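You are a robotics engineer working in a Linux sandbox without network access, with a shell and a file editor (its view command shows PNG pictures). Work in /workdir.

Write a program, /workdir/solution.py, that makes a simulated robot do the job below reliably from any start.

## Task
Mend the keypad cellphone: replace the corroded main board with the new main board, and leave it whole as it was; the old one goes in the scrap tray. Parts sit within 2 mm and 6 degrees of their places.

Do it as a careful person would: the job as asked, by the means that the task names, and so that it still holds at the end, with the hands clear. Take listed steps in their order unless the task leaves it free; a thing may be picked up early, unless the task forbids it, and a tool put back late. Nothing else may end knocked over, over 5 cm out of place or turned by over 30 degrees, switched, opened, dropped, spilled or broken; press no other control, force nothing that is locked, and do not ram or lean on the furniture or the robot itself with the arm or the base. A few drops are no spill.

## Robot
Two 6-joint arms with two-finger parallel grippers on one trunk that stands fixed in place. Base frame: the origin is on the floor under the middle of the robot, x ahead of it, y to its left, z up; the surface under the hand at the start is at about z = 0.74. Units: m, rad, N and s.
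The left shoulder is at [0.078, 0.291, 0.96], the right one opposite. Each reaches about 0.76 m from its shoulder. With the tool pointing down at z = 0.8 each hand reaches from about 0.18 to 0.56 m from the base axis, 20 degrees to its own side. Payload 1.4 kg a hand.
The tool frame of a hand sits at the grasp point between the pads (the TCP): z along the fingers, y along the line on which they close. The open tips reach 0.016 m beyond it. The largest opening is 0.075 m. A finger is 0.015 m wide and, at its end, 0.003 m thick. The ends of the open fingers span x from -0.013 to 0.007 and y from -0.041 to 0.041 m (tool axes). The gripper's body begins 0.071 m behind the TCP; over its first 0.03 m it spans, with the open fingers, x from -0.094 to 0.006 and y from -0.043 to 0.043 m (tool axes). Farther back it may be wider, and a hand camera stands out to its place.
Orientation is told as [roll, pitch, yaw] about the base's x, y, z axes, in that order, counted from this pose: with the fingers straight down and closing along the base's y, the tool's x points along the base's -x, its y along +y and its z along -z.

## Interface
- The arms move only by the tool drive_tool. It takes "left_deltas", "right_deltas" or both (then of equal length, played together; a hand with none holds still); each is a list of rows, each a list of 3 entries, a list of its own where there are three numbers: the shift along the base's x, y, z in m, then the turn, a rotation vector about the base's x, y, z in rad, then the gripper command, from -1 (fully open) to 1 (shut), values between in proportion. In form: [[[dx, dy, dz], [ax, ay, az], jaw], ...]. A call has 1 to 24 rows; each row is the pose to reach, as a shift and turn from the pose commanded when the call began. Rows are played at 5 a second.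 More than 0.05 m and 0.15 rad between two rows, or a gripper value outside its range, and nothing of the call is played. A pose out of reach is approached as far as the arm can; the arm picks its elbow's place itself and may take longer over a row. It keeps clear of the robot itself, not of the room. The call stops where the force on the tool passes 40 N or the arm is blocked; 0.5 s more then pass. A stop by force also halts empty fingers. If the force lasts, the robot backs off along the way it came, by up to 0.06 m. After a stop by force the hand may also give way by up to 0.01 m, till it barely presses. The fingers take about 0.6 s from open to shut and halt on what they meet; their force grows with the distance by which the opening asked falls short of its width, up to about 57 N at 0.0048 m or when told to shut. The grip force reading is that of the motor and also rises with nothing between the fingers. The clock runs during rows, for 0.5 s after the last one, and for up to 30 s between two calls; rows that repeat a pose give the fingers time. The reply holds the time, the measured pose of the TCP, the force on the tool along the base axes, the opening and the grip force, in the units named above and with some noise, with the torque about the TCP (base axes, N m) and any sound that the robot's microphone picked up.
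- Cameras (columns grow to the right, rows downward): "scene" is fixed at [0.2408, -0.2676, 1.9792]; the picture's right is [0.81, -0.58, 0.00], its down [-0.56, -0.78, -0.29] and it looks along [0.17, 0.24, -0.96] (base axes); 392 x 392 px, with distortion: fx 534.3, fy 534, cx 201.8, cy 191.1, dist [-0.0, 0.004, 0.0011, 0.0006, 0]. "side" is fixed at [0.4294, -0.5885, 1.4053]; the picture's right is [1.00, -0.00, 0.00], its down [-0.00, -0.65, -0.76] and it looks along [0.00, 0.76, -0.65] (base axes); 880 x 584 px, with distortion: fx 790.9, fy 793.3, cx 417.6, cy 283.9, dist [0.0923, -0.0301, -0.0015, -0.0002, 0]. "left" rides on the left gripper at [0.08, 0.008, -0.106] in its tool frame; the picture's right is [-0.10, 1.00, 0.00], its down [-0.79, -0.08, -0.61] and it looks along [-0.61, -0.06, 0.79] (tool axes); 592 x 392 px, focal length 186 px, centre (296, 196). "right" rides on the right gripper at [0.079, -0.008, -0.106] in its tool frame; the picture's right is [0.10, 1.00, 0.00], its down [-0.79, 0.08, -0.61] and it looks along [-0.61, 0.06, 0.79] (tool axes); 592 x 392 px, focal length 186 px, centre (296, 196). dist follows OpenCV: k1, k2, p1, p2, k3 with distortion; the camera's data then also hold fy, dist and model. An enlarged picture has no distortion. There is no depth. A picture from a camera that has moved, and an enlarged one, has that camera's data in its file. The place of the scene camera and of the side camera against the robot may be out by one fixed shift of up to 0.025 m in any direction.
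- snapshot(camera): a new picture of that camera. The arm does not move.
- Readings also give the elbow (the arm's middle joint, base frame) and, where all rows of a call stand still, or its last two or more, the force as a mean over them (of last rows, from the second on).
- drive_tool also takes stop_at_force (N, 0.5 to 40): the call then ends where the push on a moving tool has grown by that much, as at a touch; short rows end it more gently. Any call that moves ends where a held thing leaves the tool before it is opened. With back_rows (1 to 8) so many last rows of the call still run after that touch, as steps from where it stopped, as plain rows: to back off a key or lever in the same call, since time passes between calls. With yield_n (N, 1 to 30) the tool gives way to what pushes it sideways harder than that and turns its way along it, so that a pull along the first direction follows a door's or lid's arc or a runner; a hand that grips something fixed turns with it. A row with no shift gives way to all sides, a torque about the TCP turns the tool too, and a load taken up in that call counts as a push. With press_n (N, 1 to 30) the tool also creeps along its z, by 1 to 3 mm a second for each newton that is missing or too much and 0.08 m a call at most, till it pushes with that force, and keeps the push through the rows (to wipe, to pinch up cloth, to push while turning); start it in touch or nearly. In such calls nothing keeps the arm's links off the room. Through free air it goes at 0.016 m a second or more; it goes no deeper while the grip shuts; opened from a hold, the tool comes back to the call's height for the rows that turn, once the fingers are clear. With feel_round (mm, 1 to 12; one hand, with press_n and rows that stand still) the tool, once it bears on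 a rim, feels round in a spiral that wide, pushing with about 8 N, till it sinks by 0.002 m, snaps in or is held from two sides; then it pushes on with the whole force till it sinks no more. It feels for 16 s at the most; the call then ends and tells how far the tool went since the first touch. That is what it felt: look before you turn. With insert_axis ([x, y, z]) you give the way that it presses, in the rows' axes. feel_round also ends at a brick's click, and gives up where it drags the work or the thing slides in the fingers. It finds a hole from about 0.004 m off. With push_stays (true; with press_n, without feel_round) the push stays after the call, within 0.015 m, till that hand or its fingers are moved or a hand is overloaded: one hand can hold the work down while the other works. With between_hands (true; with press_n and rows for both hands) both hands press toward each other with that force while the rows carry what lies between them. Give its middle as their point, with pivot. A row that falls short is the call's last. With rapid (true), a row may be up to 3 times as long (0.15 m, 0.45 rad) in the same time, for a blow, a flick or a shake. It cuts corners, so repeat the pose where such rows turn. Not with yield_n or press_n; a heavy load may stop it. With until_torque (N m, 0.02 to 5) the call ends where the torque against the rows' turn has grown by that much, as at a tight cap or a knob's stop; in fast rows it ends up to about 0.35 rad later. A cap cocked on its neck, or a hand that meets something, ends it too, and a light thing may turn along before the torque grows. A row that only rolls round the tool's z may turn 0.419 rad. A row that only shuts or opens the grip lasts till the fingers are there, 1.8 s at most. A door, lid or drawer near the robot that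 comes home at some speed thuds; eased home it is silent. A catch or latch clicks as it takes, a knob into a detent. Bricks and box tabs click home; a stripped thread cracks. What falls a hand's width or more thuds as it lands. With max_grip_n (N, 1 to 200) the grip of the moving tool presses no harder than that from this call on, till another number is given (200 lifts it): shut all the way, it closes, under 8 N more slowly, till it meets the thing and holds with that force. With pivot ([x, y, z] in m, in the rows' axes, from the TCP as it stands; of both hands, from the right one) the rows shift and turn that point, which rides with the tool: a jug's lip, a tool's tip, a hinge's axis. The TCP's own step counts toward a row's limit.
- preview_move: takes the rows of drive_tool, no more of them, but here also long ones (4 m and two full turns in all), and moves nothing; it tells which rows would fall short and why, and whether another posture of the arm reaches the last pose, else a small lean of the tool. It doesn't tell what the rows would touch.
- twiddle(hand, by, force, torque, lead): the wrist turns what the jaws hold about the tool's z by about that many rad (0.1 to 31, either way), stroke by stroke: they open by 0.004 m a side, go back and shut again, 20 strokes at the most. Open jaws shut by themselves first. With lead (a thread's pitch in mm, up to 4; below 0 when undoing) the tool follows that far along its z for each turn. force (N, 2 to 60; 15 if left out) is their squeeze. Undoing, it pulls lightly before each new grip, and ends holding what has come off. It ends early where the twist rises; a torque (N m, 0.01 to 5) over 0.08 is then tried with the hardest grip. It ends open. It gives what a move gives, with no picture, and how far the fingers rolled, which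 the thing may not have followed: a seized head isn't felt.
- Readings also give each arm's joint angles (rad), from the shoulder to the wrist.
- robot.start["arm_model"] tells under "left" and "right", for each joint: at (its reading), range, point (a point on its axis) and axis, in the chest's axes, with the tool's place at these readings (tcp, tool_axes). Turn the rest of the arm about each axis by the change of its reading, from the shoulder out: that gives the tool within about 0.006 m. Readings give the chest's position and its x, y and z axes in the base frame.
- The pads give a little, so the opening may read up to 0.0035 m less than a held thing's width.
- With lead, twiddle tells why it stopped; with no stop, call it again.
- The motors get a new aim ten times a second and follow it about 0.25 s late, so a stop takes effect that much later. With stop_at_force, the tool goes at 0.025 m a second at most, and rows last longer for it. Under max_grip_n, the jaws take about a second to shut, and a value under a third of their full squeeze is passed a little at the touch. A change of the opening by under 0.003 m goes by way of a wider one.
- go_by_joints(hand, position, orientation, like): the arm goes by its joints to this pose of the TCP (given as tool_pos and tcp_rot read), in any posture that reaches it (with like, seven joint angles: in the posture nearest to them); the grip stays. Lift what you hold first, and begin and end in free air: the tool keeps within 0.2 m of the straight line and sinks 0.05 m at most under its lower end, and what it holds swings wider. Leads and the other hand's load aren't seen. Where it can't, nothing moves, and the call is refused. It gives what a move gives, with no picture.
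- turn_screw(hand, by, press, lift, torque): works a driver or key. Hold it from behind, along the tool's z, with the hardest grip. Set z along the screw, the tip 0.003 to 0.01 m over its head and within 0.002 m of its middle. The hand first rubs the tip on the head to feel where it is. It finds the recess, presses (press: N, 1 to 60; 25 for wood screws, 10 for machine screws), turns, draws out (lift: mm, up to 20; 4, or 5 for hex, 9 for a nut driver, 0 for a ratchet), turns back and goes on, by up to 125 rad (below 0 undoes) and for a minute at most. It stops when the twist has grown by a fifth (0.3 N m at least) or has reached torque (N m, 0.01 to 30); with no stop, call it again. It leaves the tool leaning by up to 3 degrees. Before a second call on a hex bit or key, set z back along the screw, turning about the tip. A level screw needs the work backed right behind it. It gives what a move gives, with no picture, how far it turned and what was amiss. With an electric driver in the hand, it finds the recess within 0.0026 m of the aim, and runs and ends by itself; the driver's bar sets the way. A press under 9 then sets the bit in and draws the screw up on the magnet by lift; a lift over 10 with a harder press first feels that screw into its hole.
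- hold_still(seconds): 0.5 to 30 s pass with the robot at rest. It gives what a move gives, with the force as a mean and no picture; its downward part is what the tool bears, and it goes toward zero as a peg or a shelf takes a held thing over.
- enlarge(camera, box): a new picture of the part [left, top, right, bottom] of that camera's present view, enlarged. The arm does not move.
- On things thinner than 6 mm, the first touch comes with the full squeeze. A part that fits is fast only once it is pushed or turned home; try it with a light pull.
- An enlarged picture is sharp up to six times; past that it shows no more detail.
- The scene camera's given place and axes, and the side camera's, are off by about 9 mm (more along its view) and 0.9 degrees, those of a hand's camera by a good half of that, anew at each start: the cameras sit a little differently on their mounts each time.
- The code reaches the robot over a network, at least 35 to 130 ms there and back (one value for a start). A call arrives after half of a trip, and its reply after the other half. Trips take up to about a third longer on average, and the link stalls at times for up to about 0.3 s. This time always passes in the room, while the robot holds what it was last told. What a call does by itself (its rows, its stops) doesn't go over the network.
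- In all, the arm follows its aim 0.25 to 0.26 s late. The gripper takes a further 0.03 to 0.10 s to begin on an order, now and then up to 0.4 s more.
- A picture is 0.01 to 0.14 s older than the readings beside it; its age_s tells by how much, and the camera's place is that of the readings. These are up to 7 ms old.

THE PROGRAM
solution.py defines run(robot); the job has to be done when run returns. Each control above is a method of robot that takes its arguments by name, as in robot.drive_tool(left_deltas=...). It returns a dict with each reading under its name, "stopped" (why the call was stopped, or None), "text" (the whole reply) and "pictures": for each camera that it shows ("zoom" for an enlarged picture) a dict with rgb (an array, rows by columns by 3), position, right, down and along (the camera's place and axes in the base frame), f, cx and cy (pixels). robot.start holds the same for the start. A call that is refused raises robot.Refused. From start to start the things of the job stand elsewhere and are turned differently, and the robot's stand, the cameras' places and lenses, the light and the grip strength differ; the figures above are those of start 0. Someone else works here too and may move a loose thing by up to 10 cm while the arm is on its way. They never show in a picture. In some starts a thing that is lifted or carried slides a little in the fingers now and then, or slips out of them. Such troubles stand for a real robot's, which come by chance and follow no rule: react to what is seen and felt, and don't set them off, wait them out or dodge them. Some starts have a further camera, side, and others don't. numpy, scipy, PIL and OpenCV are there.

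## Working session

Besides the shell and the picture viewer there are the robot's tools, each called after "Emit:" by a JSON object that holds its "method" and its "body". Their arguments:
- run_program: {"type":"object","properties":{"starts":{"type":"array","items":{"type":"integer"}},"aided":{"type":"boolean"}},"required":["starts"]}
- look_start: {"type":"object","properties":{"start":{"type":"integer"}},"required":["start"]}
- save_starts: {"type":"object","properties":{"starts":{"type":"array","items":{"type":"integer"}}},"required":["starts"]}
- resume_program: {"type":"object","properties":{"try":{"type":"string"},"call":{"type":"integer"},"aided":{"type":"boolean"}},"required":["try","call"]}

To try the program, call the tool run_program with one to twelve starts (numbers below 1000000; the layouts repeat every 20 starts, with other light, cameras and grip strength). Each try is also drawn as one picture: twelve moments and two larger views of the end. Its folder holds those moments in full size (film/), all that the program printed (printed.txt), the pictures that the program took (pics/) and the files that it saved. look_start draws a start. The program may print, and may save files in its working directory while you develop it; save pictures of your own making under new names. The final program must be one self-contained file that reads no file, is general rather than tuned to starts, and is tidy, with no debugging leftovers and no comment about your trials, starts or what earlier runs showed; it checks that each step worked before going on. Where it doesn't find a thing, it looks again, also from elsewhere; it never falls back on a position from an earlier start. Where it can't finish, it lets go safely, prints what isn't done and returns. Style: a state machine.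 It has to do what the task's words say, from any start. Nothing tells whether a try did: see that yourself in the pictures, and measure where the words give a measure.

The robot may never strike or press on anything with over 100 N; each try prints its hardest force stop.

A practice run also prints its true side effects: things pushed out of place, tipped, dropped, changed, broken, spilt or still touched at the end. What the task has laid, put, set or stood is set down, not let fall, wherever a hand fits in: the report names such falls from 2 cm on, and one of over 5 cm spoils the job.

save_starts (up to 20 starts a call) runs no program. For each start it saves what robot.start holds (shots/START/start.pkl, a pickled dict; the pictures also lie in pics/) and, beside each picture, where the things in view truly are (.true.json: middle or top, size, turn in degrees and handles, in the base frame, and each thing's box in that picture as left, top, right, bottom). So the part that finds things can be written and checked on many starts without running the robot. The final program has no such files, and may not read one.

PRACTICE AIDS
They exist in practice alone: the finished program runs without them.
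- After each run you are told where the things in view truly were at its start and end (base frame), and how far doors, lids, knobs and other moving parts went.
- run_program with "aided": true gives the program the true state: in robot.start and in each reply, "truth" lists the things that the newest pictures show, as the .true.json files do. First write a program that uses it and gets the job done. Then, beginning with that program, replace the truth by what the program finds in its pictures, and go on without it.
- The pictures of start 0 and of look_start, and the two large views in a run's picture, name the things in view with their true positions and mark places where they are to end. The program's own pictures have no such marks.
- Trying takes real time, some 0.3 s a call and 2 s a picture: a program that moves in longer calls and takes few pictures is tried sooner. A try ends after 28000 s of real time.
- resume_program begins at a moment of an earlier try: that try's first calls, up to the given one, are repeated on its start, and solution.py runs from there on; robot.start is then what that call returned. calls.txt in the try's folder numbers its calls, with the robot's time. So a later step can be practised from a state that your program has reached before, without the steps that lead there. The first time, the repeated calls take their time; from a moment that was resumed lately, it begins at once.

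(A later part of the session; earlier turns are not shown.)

View /workdir/pics/m.png

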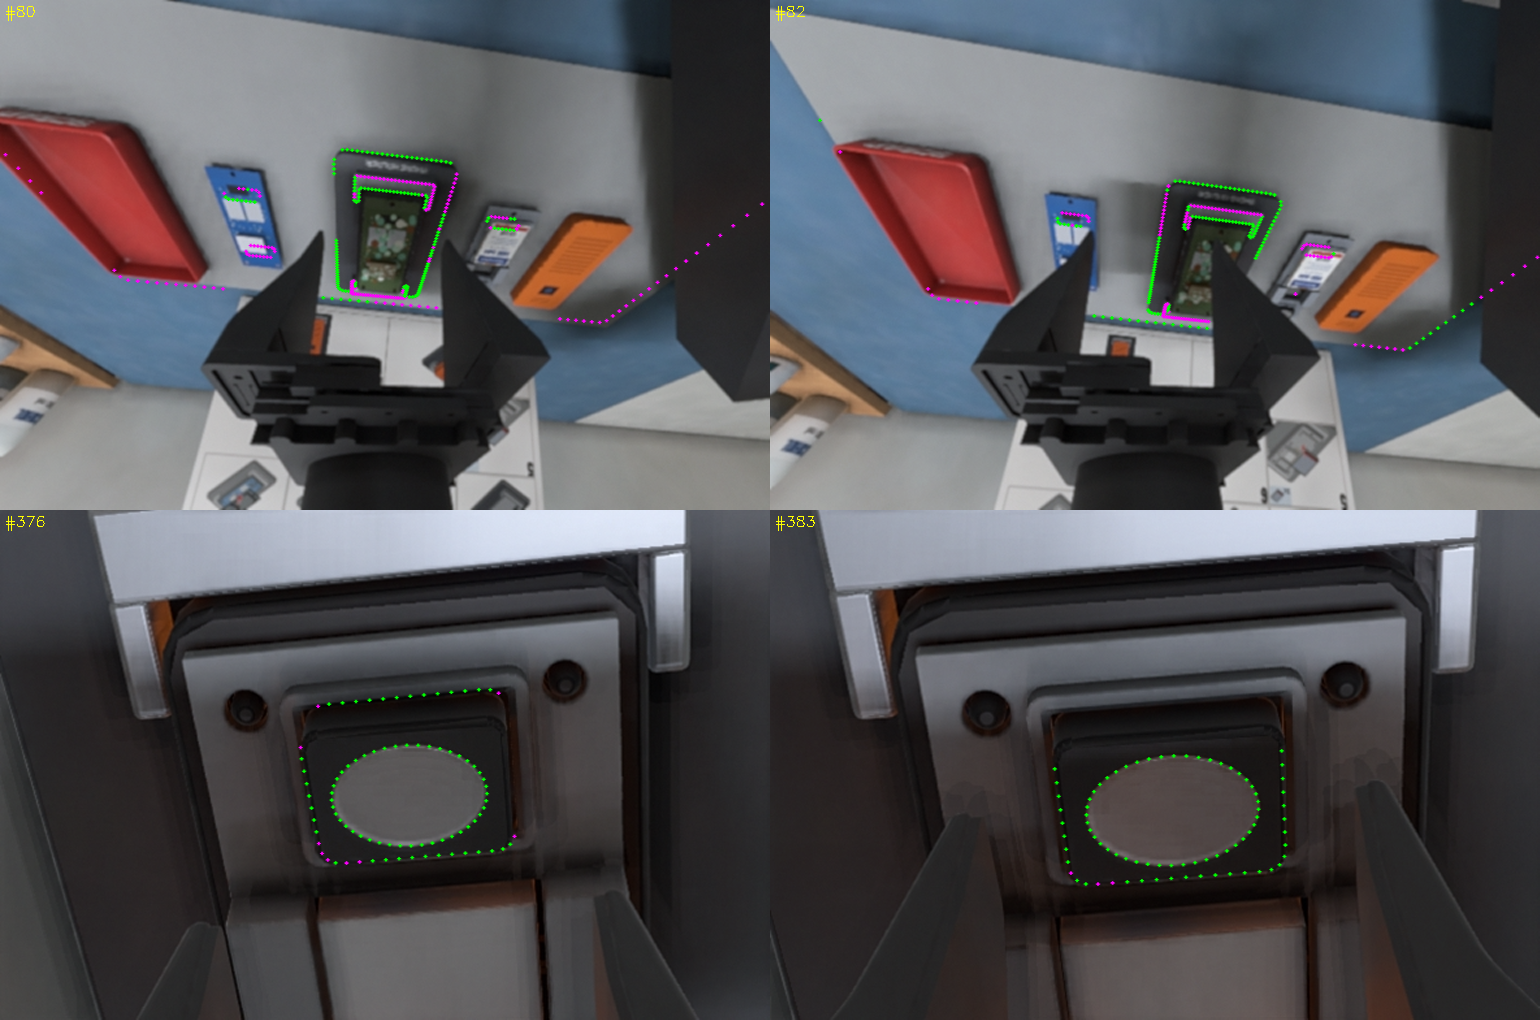

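```bash
cd /workdir/dev; wc -l p*.py dbg.py; cat p1_base.py p2a_model.py p2b_parts.py
```

```text
   78 p1_base.py
   83 p2a_model.py
  105 p2b_parts.py
  244 p3_vision.py
  274 p4_arm.py
  202 p4_old.py
  220 p5_world.py
  542 p6_task.py
  103 dbg.py
 1851 total
"""Replace the corroded main board of a keypad phone.

All lengths are in mm and all poses are 4 x 4 matrices. A part's own frame has x across the phone, y toward
its camera end and z up from the part's underside. Parts are located by fitting edge models to pictures of the
hand cameras, and the hands are steered by what those cameras see.
"""
from collections import Counter, namedtuple

import cv2
import numpy as np
from scipy.spatial.transform import Rotation

X, Y, Z = np.eye(3)
DOWN = np.diag([-1.0, 1.0, -1.0, 1.0])
TABLE_HEIGHT = 745.0
SAFE_HEIGHT = 58.0
LEAFLET_FOOT = 135.0
TRUNK_FRONT = 158.0
CAMERA_BODY = np.array([80.0, 0.0, -106.0])


# ---------------------------------------------------------------- poses

def shift(x=0.0, y=0.0, z=0.0):
    pose = np.eye(4)
    pose[:3, 3] = x, y, z
    return pose


def spin(vector):
    pose = np.eye(4)
    pose[:3, :3] = cv2.Rodrigues(np.asarray(vector, float))[0]
    return pose


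def turn(axis, degrees):
    return spin(axis * np.radians(degrees))


def inv(pose):
    out = np.eye(4)
    out[:3, :3] = pose[:3, :3].T
    out[:3, 3] = -pose[:3, :3].T @ pose[:3, 3]
    return out


def moved(pose, points):
    return np.asarray(points, float) @ pose[:3, :3].T + pose[:3, 3]


def rotvec(pose):
    return Rotation.from_matrix(pose[:3, :3]).as_rotvec()


def twist(pose):
    """The pose as a shift in mm and a rotation vector in degrees."""
    return np.r_[pose[:3, 3], np.degrees(rotvec(pose))]


def untwist(six):
    return shift(*six[:3]) @ spin(np.radians(six[3:]))


def heading(pose):
    return np.degrees(np.arctan2(pose[1, 0], pose[0, 0]))


def tilt(pose):
    return np.degrees(np.arccos(np.clip(pose[2, 2], -1, 1)))


def levelled(pose):
    return shift(*pose[:3, 3]) @ turn(Z, heading(pose))


def norm(vector):
    return float(np.linalg.norm(vector))


# ---------------------------------------------------------------- edge models

LIGHT = np.array([1, 1, 1]) / 3
DARK = -LIGHT
ORANGE = np.array([0.7, 0, -0.7])
BLUE = -ORANGE
GREEN = np.array([-0.45, 1.3, -0.85])
RED = np.array([0.6, -1.25, 0.65])


def rectangle(width, length, x=0.0, y=0.0, corner=0.0):
    """Counter-clockwise outline, with rounded corners if asked."""
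    points = []
    for quarter, (sx, sy) in enumerate([(1, 1), (-1, 1), (-1, -1), (1, -1)]):
        for angle in np.radians(90 * quarter + np.linspace(0, 90, 4 if corner else 1)):
            points.append([x + sx * (width / 2 - corner) + corner * np.cos(angle),
                           y + sy * (length / 2 - corner) + corner * np.sin(angle)])
    return np.array(points)


def oval(width, length, x=0.0, y=0.0, sides=12):
    angles = np.linspace(0, 2 * np.pi, sides, endpoint=False)
    return np.c_[x + width / 2 * np.cos(angles), y + length / 2 * np.sin(angles)]


class Model:
    """Points on the visible edges of a thing, and boxes that hide what lies behind them.

    Each point has its edge's direction, the direction out of the face, and the colour by which the face
    stands out from its surroundings.
    """
    PRINT, TOP, FOOT = 0, 1, -1

    def __init__(self, name, size, step):
        self.name, self.size, self.step = name, np.array(size, float), step
        self.rows, self.boxes = np.zeros((0, 14)), []

    points = property(lambda self: self.rows[:, 0:3])
    tangents = property(lambda self: self.rows[:, 3:6])
    outward = property(lambda self: self.rows[:, 6:9])
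    colours = property(lambda self: self.rows[:, 9:12])
    kinds = property(lambda self: self.rows[:, 12])
    bevels = property(lambda self: self.rows[:, 13])

    def corners(self, pose, margin=0.0):
        half = self.size[:2] / 2 + margin
        return moved(pose, [[*half * (x, y), z] for x in (1, -1) for y in (1, -1) for z in (0, self.size[2])])

    def edge(self, a, b, out, colour, kind=PRINT, bevel=0.0, step=None):
        a, b = np.array(a, float), np.array(b, float)
        count = max(1, round(norm(b - a) / (step or self.step)))
        points = a + np.outer((np.arange(count) + 0.5) / count, b - a) - bevel * (out + kind * Z)
        rest = np.tile(np.r_[(b - a) / norm(b - a), out, colour, kind, bevel], (count, 1))
        self.rows = np.vstack([self.rows, np.c_[points, rest]])

    def path(self, corners, z, colour, kind=PRINT, bevel=0.0, step=None):
        """Level edges through the corners, with the face on their left."""
        corners = np.c_[corners, np.full(len(corners), z)]
        for a, b in zip(corners, corners[1:]):
            self.edge(a, b, np.cross(b - a, Z) / norm(b - a), colour, kind, bevel, step)

    def patch(self, outline, z, colour, kind=PRINT, bevel=0.0, step=None):
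        self.path(np.vstack([outline, outline[:1]]), z, colour, kind, bevel, step)

    def hide(self, outline, low, high):
        self.boxes.append((np.r_[outline.min(axis=0), low], np.r_[outline.max(axis=0), high]))

    def solid(self, outline, low, high, colour, bevel=0.0, foot=None):
        """An upright prism: its top rim shows where the wall is turned away, its foot where the wall is seen."""
        self.patch(outline, high, colour, self.TOP, bevel)
        if foot is not None:
            self.patch(outline, low, foot, self.FOOT, bevel)
        self.hide(outline, low, high)

    def carrying(self, loads):
        """This model together with others that sit on it, each given with its shift."""
        whole = Model(self.name, self.size, self.step)
        whole.rows, whole.boxes = self.rows, list(self.boxes)
        for load, offset in loads:
            whole.rows = np.vstack([whole.rows, load.rows + np.r_[offset, np.zeros(11)]])
            whole.boxes += [(low + offset, high + offset) for low, high in load.boxes]
        return whole


PINS = ((17.5, 53.0), (-17.5, 53.0), (0.0, -55.0))


def bench_model():
    """The holder with the front shell in it, the rests beside it and the board that they stand on."""
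    model = Model("phone holder", (100, 170, 24), 4.0)
    model.solid(rectangle(100.2, 170.4, corner=7.5), 0, 8.6, DARK, foot=DARK)
    bracket = np.array([[-27.9, 50.6], [-27.9, 64], [27.9, 64], [27.9, 50.6],
                        [31.6, 50.6], [31.6, 73.8], [-31.6, 73.8], [-31.6, 50.6]])
    for end in (1, -1):
        model.patch(end * bracket, 20.7, LIGHT, step=3)
        model.hide(rectangle(63.2, 9.8, y=end * 68.9), 0, 20.7)
        for x in (-110, 135):
            model.solid(rectangle(27, 7.5, x, end * 35), 0, 8, DARK, foot=DARK)
    model.hide(rectangle(54, 126), 0, 24)
    model.path(np.array([[330, -100], [330, 115], [-330, 115], [-330, -100]]), 0, ORANGE, step=12)
    return model


def shell_model():
    """What shows of the front shell while it is empty."""
    model = Model("front shell", (54, 126, 24), 3.0)
    model.patch(rectangle(38, 45, y=24.5), 24.1, LIGHT)
    model.patch(rectangle(40, 48, y=-26), 24.1, LIGHT)
    return model


def cover_model():
    model = Model("back cover", (54, 126, 15), 3.0)
    model.solid(rectangle(54, 126, corner=6.7), 0, 15, ORANGE, 0.5, ORANGE)
    for groove in -44.5 + 5.5 * np.arange(4):
        model.path(np.array([[17, groove + 0.9], [-17, groove + 0.9]]), 15, -ORANGE, step=7)
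        model.path(np.array([[-17, groove - 0.9], [17, groove - 0.9]]), 15, -ORANGE, step=7)
    model.patch(rectangle(18.2, 15.2, y=30.1), 15, -ORANGE, step=2)
    return model


def frame_model():
    model = Model("inner frame", (47, 119, 11), 3.0)
    model.solid(rectangle(47, 119), 0, 2.7, LIGHT, 0.3)
    for side in (1, -1):
        model.hide(rectangle(9.5, 24, side * 18.75, 18), 0, 8.7)
    for x, y in PINS:
        model.patch(oval(5.1, 5.1, x, y, 8), 2.7, DARK)
    return model


def battery_model():
    model = Model("battery", (34, 50, 7), 3.0)
    model.solid(rectangle(34, 50, corner=1.5), 0, 7.1, LIGHT, 0.5)
    model.patch(rectangle(31, 9.4, y=18.9), 7.1, DARK, step=2)
    model.patch(rectangle(31, 4.7, y=-21.5), 7.1, RED, step=2)
    return model


def speaker_model():
    model = Model("loudspeaker", (22, 16, 8), 1.5)
    model.solid(rectangle(21.85, 15.9, corner=2), 0, 8, DARK, 0.85, DARK)
    model.patch(oval(16.85, 12.1, sides=44), 8.1, LIGHT)
    return model


def board_model(name, colour, clean):
    model = Model(name, (45, 117, 8), 3.0)
    model.solid(rectangle(45, 117), 0, 1.3, colour, 0.1, colour)
    for x, y in PINS:
        model.patch(oval(5.1, 5.1, x, y, 8), 1.3, -colour)
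    if clean:
        for side in (1, -1):
            model.patch(rectangle(15.2, 21.7, side * 8.9, -18.8), 1.3, LIGHT)
        model.patch(rectangle(18, 9, y=-40), 1.3, -colour)
    model.patch(rectangle(26.2, 20.2, y=18), 8, LIGHT, step=2 if clean else 4)
    model.hide(rectangle(26, 20, y=18), 0, 8)
    return model


def tray_model():
    model = Model("scrap tray", (100, 165, 25), 4.0)
    model.patch(rectangle(100, 165, corner=8), 25, RED, Model.TOP, 1.0)
    model.patch(rectangle(100, 165, corner=8), 0, RED, Model.FOOT, 1.0)
    for side in (1, -1):
        model.hide(rectangle(3, 165, x=side * 48.5), 0, 25)
        model.hide(rectangle(100, 3, y=side * 81), 0, 25)
    return model


def finger_model(opening):
    """The outline of the fingertips as the hand's camera sees it, in the tool's frame."""
    model = Model("fingers", (20, 20, 20), 1.0)
    for side in (1, -1):
        def at(x, y, z):
            return x, side * (opening / 2 + y), z
        model.edge(at(4.7, 0, 16), at(-4.7, 0, 14.9), -side * Y, DARK)
        model.edge(at(-4.7, 0, 14.9), at(-16, 0, 1.6), -side * Y, DARK, step=1.5)
        model.edge(at(4.7, 0.3, 16), at(4.7, 2.4, 16), Z, DARK, step=0.3)
        model.edge(at(5, 3.1, 15), at(5.3, 7.7, -10), side * Y, DARK, step=1.5)
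        model.edge(at(5.3, 9, -14), at(5.3, 15.8, -30), side * Y, DARK, step=1.5)
    return model


BENCH, TRAY, COVER, FRAME = bench_model(), tray_model(), cover_model(), frame_model()
EMPTY_BENCH, BATTERY, SPEAKER = BENCH.carrying([(shell_model(), np.zeros(3))]), battery_model(), speaker_model()
OLD, NEW = board_model("corroded main board", GREEN, False), board_model("new main board", BLUE, True)
```

```bash
cd /workdir/dev; cat p3_vision.py
```

```text
# ---------------------------------------------------------------- vision

class Picture:
    """A white-balanced picture and its projection; points are given in the camera's frame."""

    def __init__(self, shot, gains=None):
        rgb = np.asarray(shot["rgb"], np.float32)
        self.gains = self.balance(rgb) if gains is None else gains
        self.rgb = rgb * self.gains
        self.height, self.width = rgb.shape[:2]
        self.f = float(shot["f"])
        self.centre = np.array([shot["cx"], shot["cy"]], float) - 0.5
        self.pose = shift(*np.asarray(shot["position"]) * 1000)
        axes = np.column_stack([shot["right"], shot["down"], shot["along"]])
        self.pose[:3, :3] = Rotation.from_matrix(axes).as_matrix()

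    @staticmethod
    def balance(rgb):
        pixels = rgb[::3, ::3].reshape(-1, 3)
        top = pixels.max(axis=1)
        grey = pixels[(top - pixels.min(axis=1) < 0.27 * top) & (top > 70) & (top < 250)]
        if len(grey) < 100:
            return np.ones(3, np.float32)
        return (1 / np.median(grey / grey.mean(axis=1, keepdims=True), axis=0)).astype(np.float32)

    def project(self, points):
        return self.centre + self.f * points[..., :2] / np.maximum(points[..., 2:], 1.0)

    def rays(self, pixels):
        flat = (np.asarray(pixels, float) - self.centre) / self.f
        return np.concatenate([flat, np.ones(flat.shape[:-1] + (1,))], axis=-1)

    def holds(self, pixels, margin=3):
        return np.all((pixels > margin) & (pixels < np.array([self.width, self.height]) - 1 - margin), axis=-1)

    def sample(self, pixels, image=None):
        grid = pixels.reshape(pixels.shape[0], -1, 2).astype(np.float32)
        image = self.rgb if image is None else image
        values = cv2.remap(image, grid, None, cv2.INTER_LINEAR, borderMode=cv2.BORDER_REPLICATE)
        return values.reshape(pixels.shape[:-1] + image.shape[2:])


def behind(points, pose, boxes, margin):
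    """Which points the boxes of a thing at this pose hide from the camera."""
    eye = inv(pose)[:3, 3]
    rays = moved(inv(pose), points) - eye
    rays[np.abs(rays) < 1e-9] = 1e-9
    hidden = np.zeros(len(points), bool)
    for low, high in boxes:
        pad = np.maximum(margin, (low - high) / 2 + 0.05)
        a, b = (low - pad - eye) / rays, (high + pad - eye) / rays
        enter, leave = np.minimum(a, b).max(axis=1), np.maximum(a, b).min(axis=1)
        hidden |= (enter < leave) & (enter > 0) & (enter < 1 - 2.0 / np.linalg.norm(rays, axis=1))
    return hidden


def within(points, hull):
    """Which points the camera sees inside the convex hull of other points."""
    flat = points[:, :2] / points[:, 2:]
    ring = cv2.convexHull((hull[:, :2] / hull[:, 2:]).astype(np.float32))[:, 0]
    sides = np.roll(ring, -1, axis=0) - ring
    offsets = flat[:, None] - ring
    cross = sides[:, 0] * offsets[..., 1] - sides[:, 1] * offsets[..., 0]
    return (cross >= 0).all(axis=1) | (cross <= 0).all(axis=1)


class Screen:
    """What stands in the camera's way: convex hulls, and other things as (pose, model)."""

    def __init__(self, hulls=(), things=()):
        self.hulls, self.things = list(hulls), list(things)

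    def hides(self, points):
        hidden = np.zeros(len(points), bool)
        for hull in self.hulls:
            hidden |= within(points, hull)
        for pose, model in self.things:
            hidden |= behind(points, pose, model.boxes, np.array([1.0, 1.0, -2.0]))
        return hidden


def outline_of(model, pose, screen):
    """Edge points that show at this pose: their numbers, places, tangents and normals across the line of sight."""
    rotation = pose[:3, :3].T
    points, tangents = moved(pose, model.points), model.tangents @ rotation
    across = np.cross(tangents, points)
    across /= np.linalg.norm(across, axis=1, keepdims=True) + 1e-9
    away = np.sum(model.outward @ rotation * points, axis=1) / np.linalg.norm(points, axis=1)
    side = model.outward + model.kinds[:, None] * Z
    across *= np.sign(np.sum(across * (side @ rotation), axis=1))[:, None]
    points = points + across * model.bevels[:, None]
    shown = (points[:, 2] > 25) & (model.kinds * away > -0.02)
    shown &= ~behind(points, pose, model.boxes, -0.5) & ~screen.hides(points)
    return np.flatnonzero(shown), points[shown], tangents[shown], across[shown]


def directions(picture, points, tangents, across):
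    """Pixels of edge points, with the edges' unit tangents and outward normals in the picture."""
    pixels = picture.project(points)
    along = picture.project(points + 0.1 * tangents) - pixels
    along /= np.linalg.norm(along, axis=1, keepdims=True) + 1e-9
    normal = along[:, ::-1] * [1, -1]
    normal *= np.sign(np.sum(normal * (picture.project(points + 0.1 * across) - pixels), axis=1))[:, None]
    return pixels, along, normal


def find_edges(picture, pixels, along, normal, colours, reach):
    """Offsets along the normals of the three strongest steps of the right colour (NaN where there is none)."""
    offsets = np.arange(-np.ceil(reach) - 3, np.ceil(reach) + 3.1, 0.5)
    grid = (pixels[:, None, None] + offsets[:, None, None] * normal[:, None, None]
            + np.arange(-2, 3)[:, None] * along[:, None, None])
    profile = picture.sample(grid).mean(axis=2)
    value = cv2.GaussianBlur(np.einsum("nkc,nc->nk", profile, colours), (7, 1), 1.2)
    step = value[:, :-4] - value[:, 4:]
    strength = step / (cv2.blur(profile.mean(axis=2), (9, 1))[:, 2:-2] + 25)
    peak = (step[:, 1:-1] > step[:, :-2]) & (step[:, 1:-1] >= step[:, 2:])
    strength = np.where(peak, strength[:, 1:-1], 0)
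    best = np.argsort(-strength, axis=1)[:, :3]
    row = np.arange(len(pixels))[:, None]
    before, at, after = step[row, best], step[row, best + 1], step[row, best + 2]
    found = offsets[best + 3] + 0.25 * (before - after) / np.minimum(before - 2 * at + after, -1e-6)
    strength = strength[row, best]
    return np.where((strength > 0.05) & (strength > 0.4 * strength[:, :1]), found, np.nan)


class Fit:
    """A thing's pose in the camera's frame, with the number of edge points in view and the share that agrees."""

    def __init__(self, pose, seen=0, support=0.0):
        self.pose, self.seen, self.support = pose, seen, support
        self.count = count = round(seen * support)
        self.merit = self.support * count ** 0.5
        self.good = self.support > 0.6 and count > 45
        self.plausible = self.support > 0.4 and count > 25


def measure(pictures, model, pose, screen, reach):
    """Lines of sight to the edges found near the model, each looked for in the sharpest picture that holds it."""
    index, points, tangents, across = outline_of(model, pose, screen)
    normals, (scale, lengths) = np.full((len(index), 3, 3), np.nan), np.zeros((2, len(index)))
    for picture in sorted(pictures, key=lambda p: -p.f):
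        pixels, along, normal = directions(picture, points, tangents, across)
        use = picture.holds(pixels, 5) & (scale == 0)
        if not use.any():
            continue
        scale[use] = picture.f / points[use, 2]
        lengths[use] = np.linalg.norm(picture.project(points + tangents) - pixels, axis=1)[use]
        pixels, along, normal = pixels[use], along[use], normal[use]
        offsets = find_edges(picture, pixels, along, normal, model.colours[index[use]],
                             max(1.5, reach * np.median(scale[use])))
        found = pixels[:, None] + offsets[..., None] * normal[:, None]
        planes = np.cross(picture.rays(found), picture.rays(found + along[:, None]))
        planes /= np.linalg.norm(planes, axis=2, keepdims=True)
        normals[use] = planes * np.sign(np.einsum("nkc,nc->nk", planes, across[use]))[..., None]
    seen = scale > 0
    return index[seen], normals[seen], 0.1 + 0.3 / scale[seen], lengths[seen]


def misses(model, pose, index, normals):
    """For each edge point, the nearest of its lines of sight and the distance from it in mm."""
    gaps = np.einsum("nkc,nc->nk", normals, moved(pose, model.points[index])) + model.bevels[index, None]
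    gaps = np.nan_to_num(gaps, nan=1e3)
    row, nearest = np.arange(len(index)), np.abs(gaps).argmin(axis=1)
    return np.nan_to_num(normals[row, nearest]), gaps[row, nearest]


def refine(pictures, model, pose, screen, doubt, reaches=(3.0, 1.5, 0.8), prior=None):
    """Pull the model onto the edges, held toward the prior pose by its doubt (mm and degrees in its own axes)."""
    prior = pose if prior is None else prior
    stiffness = np.diag(1 / np.square(np.asarray(doubt, float)))
    for reach in reaches:
        index, normals, noise, lengths = measure(pictures, model, pose, screen, reach)
        if len(index) < 12:
            return Fit(pose)
        for width in np.geomspace(1.3 * reach, 0.4 * reach, 6):
            normal, gap = misses(model, pose, index, normals)
            weight = np.clip(1 - (gap / np.maximum(width, 2.5 * noise)) ** 2, 0, 1) ** 2 / (3 * noise) ** 2
            local = normal @ pose[:3, :3]
            slope = np.c_[local, np.radians(np.cross(model.points[index], local))]
            pull = slope.T @ (weight * gap) + stiffness @ twist(inv(prior) @ pose)
            pose = pose @ untwist(-np.linalg.solve(slope.T * weight @ slope + stiffness, pull))
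    agree = np.abs(misses(model, pose, index, normals)[1]) < 1.5 * noise
    return Fit(pose, len(agree), np.average(agree, weights=lengths))


def search(picture, model, pose, screen, radius, angle, keep=4, grain=1.5):
    """Best places for the model among shifts and turns in its own plane, as (score, pose)."""
    level = np.median(model.points[:, 2])
    eye = inv(pose)[:3, 3]
    index = outline_of(model, pose, Screen())[0] if angle < 45 else np.flatnonzero(model.kinds >= 0)
    index = index[np.hypot(*model.points[index, :2].T) < norm(model.size)]
    index = index[::1 + len(index) // 260]
    if len(index) < 12 or eye[2] < model.size[2] + 3:
        return []
    span, pad = int(radius / grain), int(0.75 * norm(model.size) / grain)
    ticks = np.arange(-span - pad, span + pad + 1) * grain
    fine = np.repeat(ticks, 2) + np.tile([-0.25, 0.25], len(ticks)) * grain
    ground = moved(pose, np.dstack([*np.meshgrid(fine, fine), np.full((len(fine),) * 2, level)]))
    blur = max(0.3, 0.2 * grain * picture.f / norm(eye))
    plan = picture.sample(picture.project(ground), cv2.GaussianBlur(picture.rgb, (0, 0), blur))
    plan = cv2.GaussianBlur(cv2.resize(plan, (len(ticks),) * 2, interpolation=cv2.INTER_AREA), (0, 0), 0.7)
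    ground = ground[::2, ::2].reshape(-1, 3)
    free = picture.holds(picture.project(ground)) & (ground[:, 2] > 25)
    free[free] = ~screen.hides(ground[free])
    free = free.reshape(plan.shape[:2]).astype(np.float32)
    slopes = [slope / (plan.mean(axis=2, keepdims=True) + 25) for slope in np.gradient(plan, axis=(1, 0))]
    maps, scored = {}, []
    pitch = np.degrees(1.3 * grain / np.percentile(np.hypot(*model.points[index, :2].T), 80))
    for degrees in np.arange(-(angle // pitch), angle // pitch + 1) * pitch:
        points = moved(turn(Z, degrees), model.points[index])
        points = eye + (points - eye) * ((level - eye[2]) / (points[:, 2] - eye[2]))[:, None]
        cells = np.rint(points[:, :2] / grain).astype(int) + pad
        outward = moved(turn(Z, degrees), model.outward[index])
        sectors = np.rint(np.arctan2(outward[:, 1], outward[:, 0]) * 8 / np.pi).astype(int) % 16
        total, count = np.zeros((2, 2 * span + 1, 2 * span + 1), np.float32)
        for (x, y), sector, colour in zip(cells, sectors, model.colours[index]):
            if 0 <= x <= 2 * pad and 0 <= y <= 2 * pad:
                key = (sector, *colour)
                if key not in maps:
                    drop = -(slopes[0] * np.cos(sector * np.pi / 8) + slopes[1] * np.sin(sector * np.pi / 8))
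                    maps[key] = np.clip(drop @ colour / 0.08, -0.3, 1).astype(np.float32) * free
                window = np.s_[y:y + 2 * span + 1, x:x + 2 * span + 1]
                total += maps[key][window]
                count += free[window]
        score = total / (count + 0.25 * len(index))
        peaks = np.argwhere(score == cv2.dilate(score, np.ones((3, 3))))
        for y, x in peaks[np.argsort(-score[tuple(peaks.T)])[:keep]]:
            scored.append((float(score[y, x]), (np.array([x, y]) - span) * grain, degrees))
    best = []
    for score, offset, degrees in sorted(scored, key=lambda item: -item[0]):
        if all(norm(offset - other) > 2.5 * grain or abs(degrees - turned) > 3.5 * pitch for _, other, turned in best):
            best.append((score, offset, degrees))
        if len(best) == keep:
            break
    return [(score, pose @ shift(*offset) @ turn(Z, degrees)) for score, offset, degrees in best]


def locate(pictures, model, guesses, screen, doubt, radius, angle, grain=1.5, keep=4, likely=None):
    """Search round each guessed pose and refine the best places; the likely pose wins where they are no better."""
    found = [hit for guess in guesses for hit in search(pictures[0], model, guess, screen, radius, angle, keep, grain)]
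    starts = [guesses[0] if likely is None else likely] + [hit[1] for hit in sorted(found, key=lambda h: -h[0])[:keep]]
    fits = [refine(pictures, model, start, screen, doubt, (2 * grain, 1.5 * grain, 1.5, 0.8)) for start in starts]
    return max(fits, key=lambda fit: fit.merit + 0.3 * (fit is fits[0]))
```

```bash
cd /workdir/dev; cat p4_arm.py
```

```text
# ---------------------------------------------------------------- arms

class Trouble(Exception):
    """A step did not work."""


class Arm:
    """Kinematics of one arm in the base frame."""
    JOINTS = [0, 1, 3, 4, 5, 6]
    STIFFNESS = np.array([80, 80, 80, 10, 10, 10]) * 1000.0
    ELBOW, STRAIGHT, LEAST_BEND = 2, 0.24, 0.42

    def __init__(self, start, side):
        model = start["arm_model"][side]
        chest = shift(*np.array(start["chest position"]) * 1000)
        chest[:3, :3] = np.array(start["chest axes"]).T
        self.rest = np.array(model["at"])[self.JOINTS]
        self.low, self.high = np.array(model["range"])[self.JOINTS].T
        self.low[self.ELBOW] = self.LEAST_BEND
        self.points = moved(chest, np.array(model["point"])[self.JOINTS] * 1000)
        self.axes = np.array(model["axis"])[self.JOINTS] @ chest[:3, :3].T
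        self.axes /= np.linalg.norm(self.axes, axis=1, keepdims=True)
        tool = shift(*np.array(model["tcp"]) * 1000)
        tool[:3, :3] = Rotation.from_matrix(np.array(model["tool_axes"]).T).as_matrix()
        self.tool = chest @ tool

    def forward(self, angles):
        """The tool's pose and its Jacobian."""
        chain, points, axes = np.eye(4), [], []
        for point, axis, angle in zip(self.points, self.axes, angles - self.rest):
            points.append(moved(chain, point))
            axes.append(chain[:3, :3] @ axis)
            chain = chain @ shift(*point) @ spin(axis * angle) @ shift(*-point)
        pose = chain @ self.tool
        return pose, np.c_[np.cross(axes, pose[:3, 3] - np.array(points)), axes].T

    def solve(self, pose):
        """The joint angles that come nearest to a pose with the elbow bent, and by how much they miss it."""
        angles, scale = self.rest.copy(), np.r_[1, 1, 1, 300, 300, 300]
        for _ in range(20):
            now, jacobian = self.forward(angles)
            error = gap(now, pose) * scale
            if norm(error) < 0.5:
                break
            jacobian = jacobian * scale[:, None]
            slope = jacobian.T @ error
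            jacobian[:, (angles <= self.low) & (slope < 0) | (angles >= self.high) & (slope > 0)] = 0
            step = np.linalg.solve(jacobian.T @ jacobian + 100 * np.eye(6), jacobian.T @ error)
            angles = np.clip(angles + step / max(1, norm(step) / 0.4), self.low, self.high)
        return angles, norm(error)

    def room(self, pose):
        """How far the joints stay from their ends and the arm from its full stretch; below 0 if out of reach."""
        angles, miss = self.solve(pose)
        stretch = 3 - 3 * np.cos((angles[self.ELBOW] - self.STRAIGHT) / 2)
        return float(min(*(angles - self.low), *(self.high - angles), stretch)) if miss < 0.5 else -1.0


def gap(now, goal):
    """Shift and rotation vector (rad) from one pose to another, along the axes that both are given in."""
    return np.r_[goal[:3, 3] - now[:3, 3], rotvec(goal @ inv(now))]


class Camera:
    """A camera of the robot. Its eye is its pose in the bench frame, once that is known."""
    eye = None

    def __init__(self, robot, name):
        self.robot, self.name = robot, name
        self.wide = Picture(robot.start["pictures"][name])

    def fingers(self):
        return []

    def snapshot(self):
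        return Picture(self.robot.snapshot(camera=self.name)["pictures"][self.name], self.wide.gains)

    def enlarge(self, pixels):
        """An enlarged picture that holds these pixels of the whole view."""
        size = np.array([self.wide.width, self.wide.height])
        pixels = np.clip(pixels, 0, size)
        half = size * np.clip(np.max(np.ptp(pixels, axis=0) / size), 1 / 6, 1) / 2
        middle = np.clip((pixels.min(axis=0) + pixels.max(axis=0)) / 2, half, size - half)
        box = [int(edge) for edge in np.r_[middle - half, middle + half]]
        return Picture(self.robot.enlarge(camera=self.name, box=box)["pictures"]["zoom"], self.wide.gains)

    def close_up(self, points):
        """An enlarged picture that holds these points of the bench frame."""
        return self.enlarge(self.wide.project(moved(inv(self.eye), points)))


class Hand(Camera):
    """One hand with its camera. Poses are those of the tool in the bench frame, as corrected by the camera."""
    TIP = np.array([[4.7, 0, 16], [-4.7, 0, 14.9]])
    FINGER = np.array([[8, -1.5, 18], [8, 5, 18], [-7, -1.5, 17], [-18, -1.5, 2], [8, 10, -11], [-50, -1.5, -50],
                       [15, -1.5, -60], [15, 32, -60]])
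    BODY = np.array([[x, y, z] for x in (10, -95) for y in (-75, 75) for z in (-58, -105)])
    WRIST = np.c_[oval(130, 130, sides=8), np.full(8, -200)]

    def __init__(self, robot, name):
        super().__init__(robot, name)
        self.reply, self.arm = robot.start, Arm(robot.start, name)
        self.home = shift(230, 330 if name == "left" else -330, 990) @ DOWN
        self.mount = inv(self.reading()) @ self.wide.pose
        self.bench, self.offset, self.lean = np.eye(4), np.zeros(3), np.eye(4)
        self.lag, self.jaw, self.sounds, self.roamed = np.zeros(6), -1.0, "", np.inf
        self.calibrated = self.registered = self.parked = False

    def reading(self):
        pose = shift(*np.array(self.reply[self.name + "_tool_pos"]) * 1000)
        pose[:3, :3] = Rotation.from_euler("xyz", self.reply[self.name + "_tcp_rot"]).as_matrix()
        return pose @ DOWN

    @property
    def opening(self):
        return self.reply[self.name + "_grip_width"] * 1000

    @property
    def angles(self):
        return np.array(self.reply[self.name + "_joint angles"])[Arm.JOINTS]

    @property
    def pose(self):
        read = inv(self.bench) @ self.reading()
        pose = self.lean @ read
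        pose[:3, 3] = read[:3, 3] + self.offset
        return pose

    @property
    def eye(self):
        return self.pose @ self.mount

    @property
    def tip_height(self):
        return moved(self.pose, self.TIP)[:, 2].min()

    def as_read(self, pose):
        """What the readings will say when the tool is at this pose."""
        read = inv(self.lean) @ pose
        read[:3, 3] = pose[:3, 3] - self.offset
        return self.bench @ read

    def correct(self, eye):
        """Take this as the camera's true pose."""
        pose, read = eye @ inv(self.mount), inv(self.bench) @ self.reading()
        self.offset = pose[:3, 3] - read[:3, 3]
        self.lean, self.roamed = spin(rotvec(pose @ inv(read))), 0.0

    def room(self, pose):
        return self.arm.room(self.as_read(pose))

    def play(self, changes, **options):
        """Play shifts and turns in base axes from the commanded pose; tells whether they ran to their end."""
        before = self.reading()
        rows = [[(change[:3] / 1000).tolist(), change[3:].tolist(), self.jaw] for change in changes]
        self.reply = self.robot.drive_tool(**{self.name + "_deltas": rows}, **options)
        self.sounds += " ".join(line for line in self.reply["text"].splitlines() if line.startswith("heard"))
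        self.lag = np.zeros(6) if self.reply["stopped"] else self.lag + changes[-1] - gap(before, self.reading())
        self.roamed += norm(changes[-1] * [1, 1, 1, 300, 300, 300])
        return not self.reply["stopped"]

    def drive(self, change, stride=25.0):
        """Move the commanded pose by a shift and turn in base axes."""
        count = max(1, norm(change[:3]) / stride, norm(change[3:]) / 0.1)
        calls = int(np.ceil(count / 24))
        count = int(np.ceil(count / calls))
        return all(self.play(np.outer(np.arange(1, count + 1) / (count * calls), change)) for _ in range(calls))

    def travel(self, target, gain=1.0, stride=25.0):
        """Move toward a pose as it is read. The arm is never stretched, and a long turn goes the wrist's way round."""
        angles, miss = self.arm.solve(target)
        if miss > 20:
            raise Trouble(f"the {self.name} hand can't reach so far")
        if miss > 0.5:
            target = self.arm.forward(angles)[0]
        if abs(angles[-1] - self.angles[-1]) > 1.6:
            halfway = self.arm.forward((angles + self.angles) / 2)[0]
            halfway[:3, 3] = (target + self.reading())[:3, 3] / 2
            self.drive(gap(self.reading(), halfway), stride)
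        return self.drive(gain * gap(self.reading(), target), stride)

    def step(self, goal, gain=1.0, stride=25.0):
        self.parked = False
        return self.travel(self.as_read(goal), gain, stride)

    def near(self, goal, within):
        """Whether the tool is this near to a pose across the bench, in height and in degrees."""
        error = gap(self.pose, goal)
        return bool(np.all(np.array([norm(error[:2]), abs(error[2]), np.degrees(norm(error[3:]))]) < within))

    def go(self, goal, within=(4, 3, 2), tries=5, stride=25.0):
        """The soft arm stops short, so what is left is commanded again until the tool is near enough."""
        for attempt in range(tries):
            if self.near(goal, within) or not self.step(goal, 0.75 if attempt else 1.0, stride):
                break
        return self.near(goal, within)

    def push(self, depth):
        """Move the commanded pose straight down; the soft arm then presses on what stops it."""
        return self.drive(np.r_[0, 0, -depth, 0, 0, 0], 3.0)

    def press(self, depth):
        """Push down by so much and take the push back."""
        way = np.linspace(0, depth, 9)[1:]
        return self.play(np.outer(np.r_[way, depth, depth, depth, way[-2::-2], 0], [0, 0, -1, 0, 0, 0]))

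    def bear(self, force=(0, 0, 0), torque=(0, 0, 0)):
        """Strain the soft joints so that the tool bears on what stops it with this much more force (N) and
        torque (N mm) than when its lag was last cleared."""
        wrench = np.r_[self.bench[:3, :3] @ force, self.bench[:3, :3] @ torque]
        jacobian = self.arm.forward(self.angles)[1]
        return self.drive(jacobian @ (jacobian.T @ wrench / Arm.STIFFNESS) - self.lag, 4.0)

    def touch_down(self, limit):
        """Sink until the hand no longer follows; tells whether it met something within the limit."""
        start = self.pose[2, 3]
        self.push(4)
        self.lag = np.zeros(6)
        while start - self.pose[2, 3] < limit:
            if not self.push(3) or self.lag[2] < -8:
                self.push(self.lag[2] + 3)
                return True
        return False

    def set_jaw(self, opening, **options):
        self.jaw = float(np.clip(1 - opening / 37.5, -1, 1))
        self.play(np.zeros((1, 6)), **options)

    def rise(self, height):
        """Go straight up until the fingertips are at least this high."""
        if self.tip_height < height - 4:
            self.go(shift(z=height - self.tip_height) @ self.pose, (8, 4, 4), 4, 12.0)

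    def park(self):
        if not self.parked:
            self.rise(SAFE_HEIGHT)
            if self.angles[Arm.ELBOW] > Arm.STRAIGHT + 0.05:
                self.travel(self.home)
            else:
                self.reply = self.robot.go_by_joints(
                    hand=self.name, position=(self.home[:3, 3] / 1000).tolist(), orientation=[0, 0, 0],
                    like=self.robot.start[self.name + "_joint angles"])
            self.parked, self.roamed = True, np.inf

    def fingers(self):
        """Convex hulls of the gripper in the camera's frame."""
        hulls = [(self.FINGER + [0, self.opening / 2, 0]) * [1, side, 1] for side in (1, -1)] + [self.BODY]
        return [moved(inv(self.mount), hull) for hull in hulls]

    def calibrate(self, support):
        """Find where the camera really sits, from the open fingertips in its picture."""
        self.set_jaw(75)
        model, guess = finger_model(self.opening), inv(self.mount)
        tips = [[x, y, z] for x in (-20, 15) for y in (-58, 58) for z in (-20, 30)]
        fit = find_fingers(self.enlarge(self.wide.project(moved(guess, tips))), model, guess)
        if fit.support > support and fit.count > 60:
            self.mount, self.calibrated = inv(fit.pose), True
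        return self.calibrated


def find_fingers(picture, model, guess):
    """Try the fingers' outline at all likely places of the camera and refine the best."""
    smooth = cv2.GaussianBlur(picture.rgb.mean(axis=2), (0, 0), 4)
    slopes = np.dstack(np.gradient(smooth, axis=(1, 0))) / (smooth[..., None] + 25)
    _, points, tangents, across = outline_of(model, guess, Screen())
    normal = directions(picture, points, tangents, across)[2]
    side, depth = np.arange(-14, 14.1, 1.0), np.arange(-27, 27.1, 3.0)
    shifts = np.stack(np.meshgrid(side, side, depth), axis=-1).reshape(-1, 3)
    match = np.sum(picture.sample(picture.project(points + shifts[:, None]), slopes) * normal, axis=2)
    best = shifts[np.argsort(-np.clip(match, -0.01, 0.03).sum(axis=1))[:4]]
    fits = [refine([picture], model, shift(*offset) @ guess, Screen(), (9, 9, 9, 1, 0.5, 1), (2, 1, 0.6))
            for offset in best]
    return max(fits, key=lambda fit: fit.count)
```

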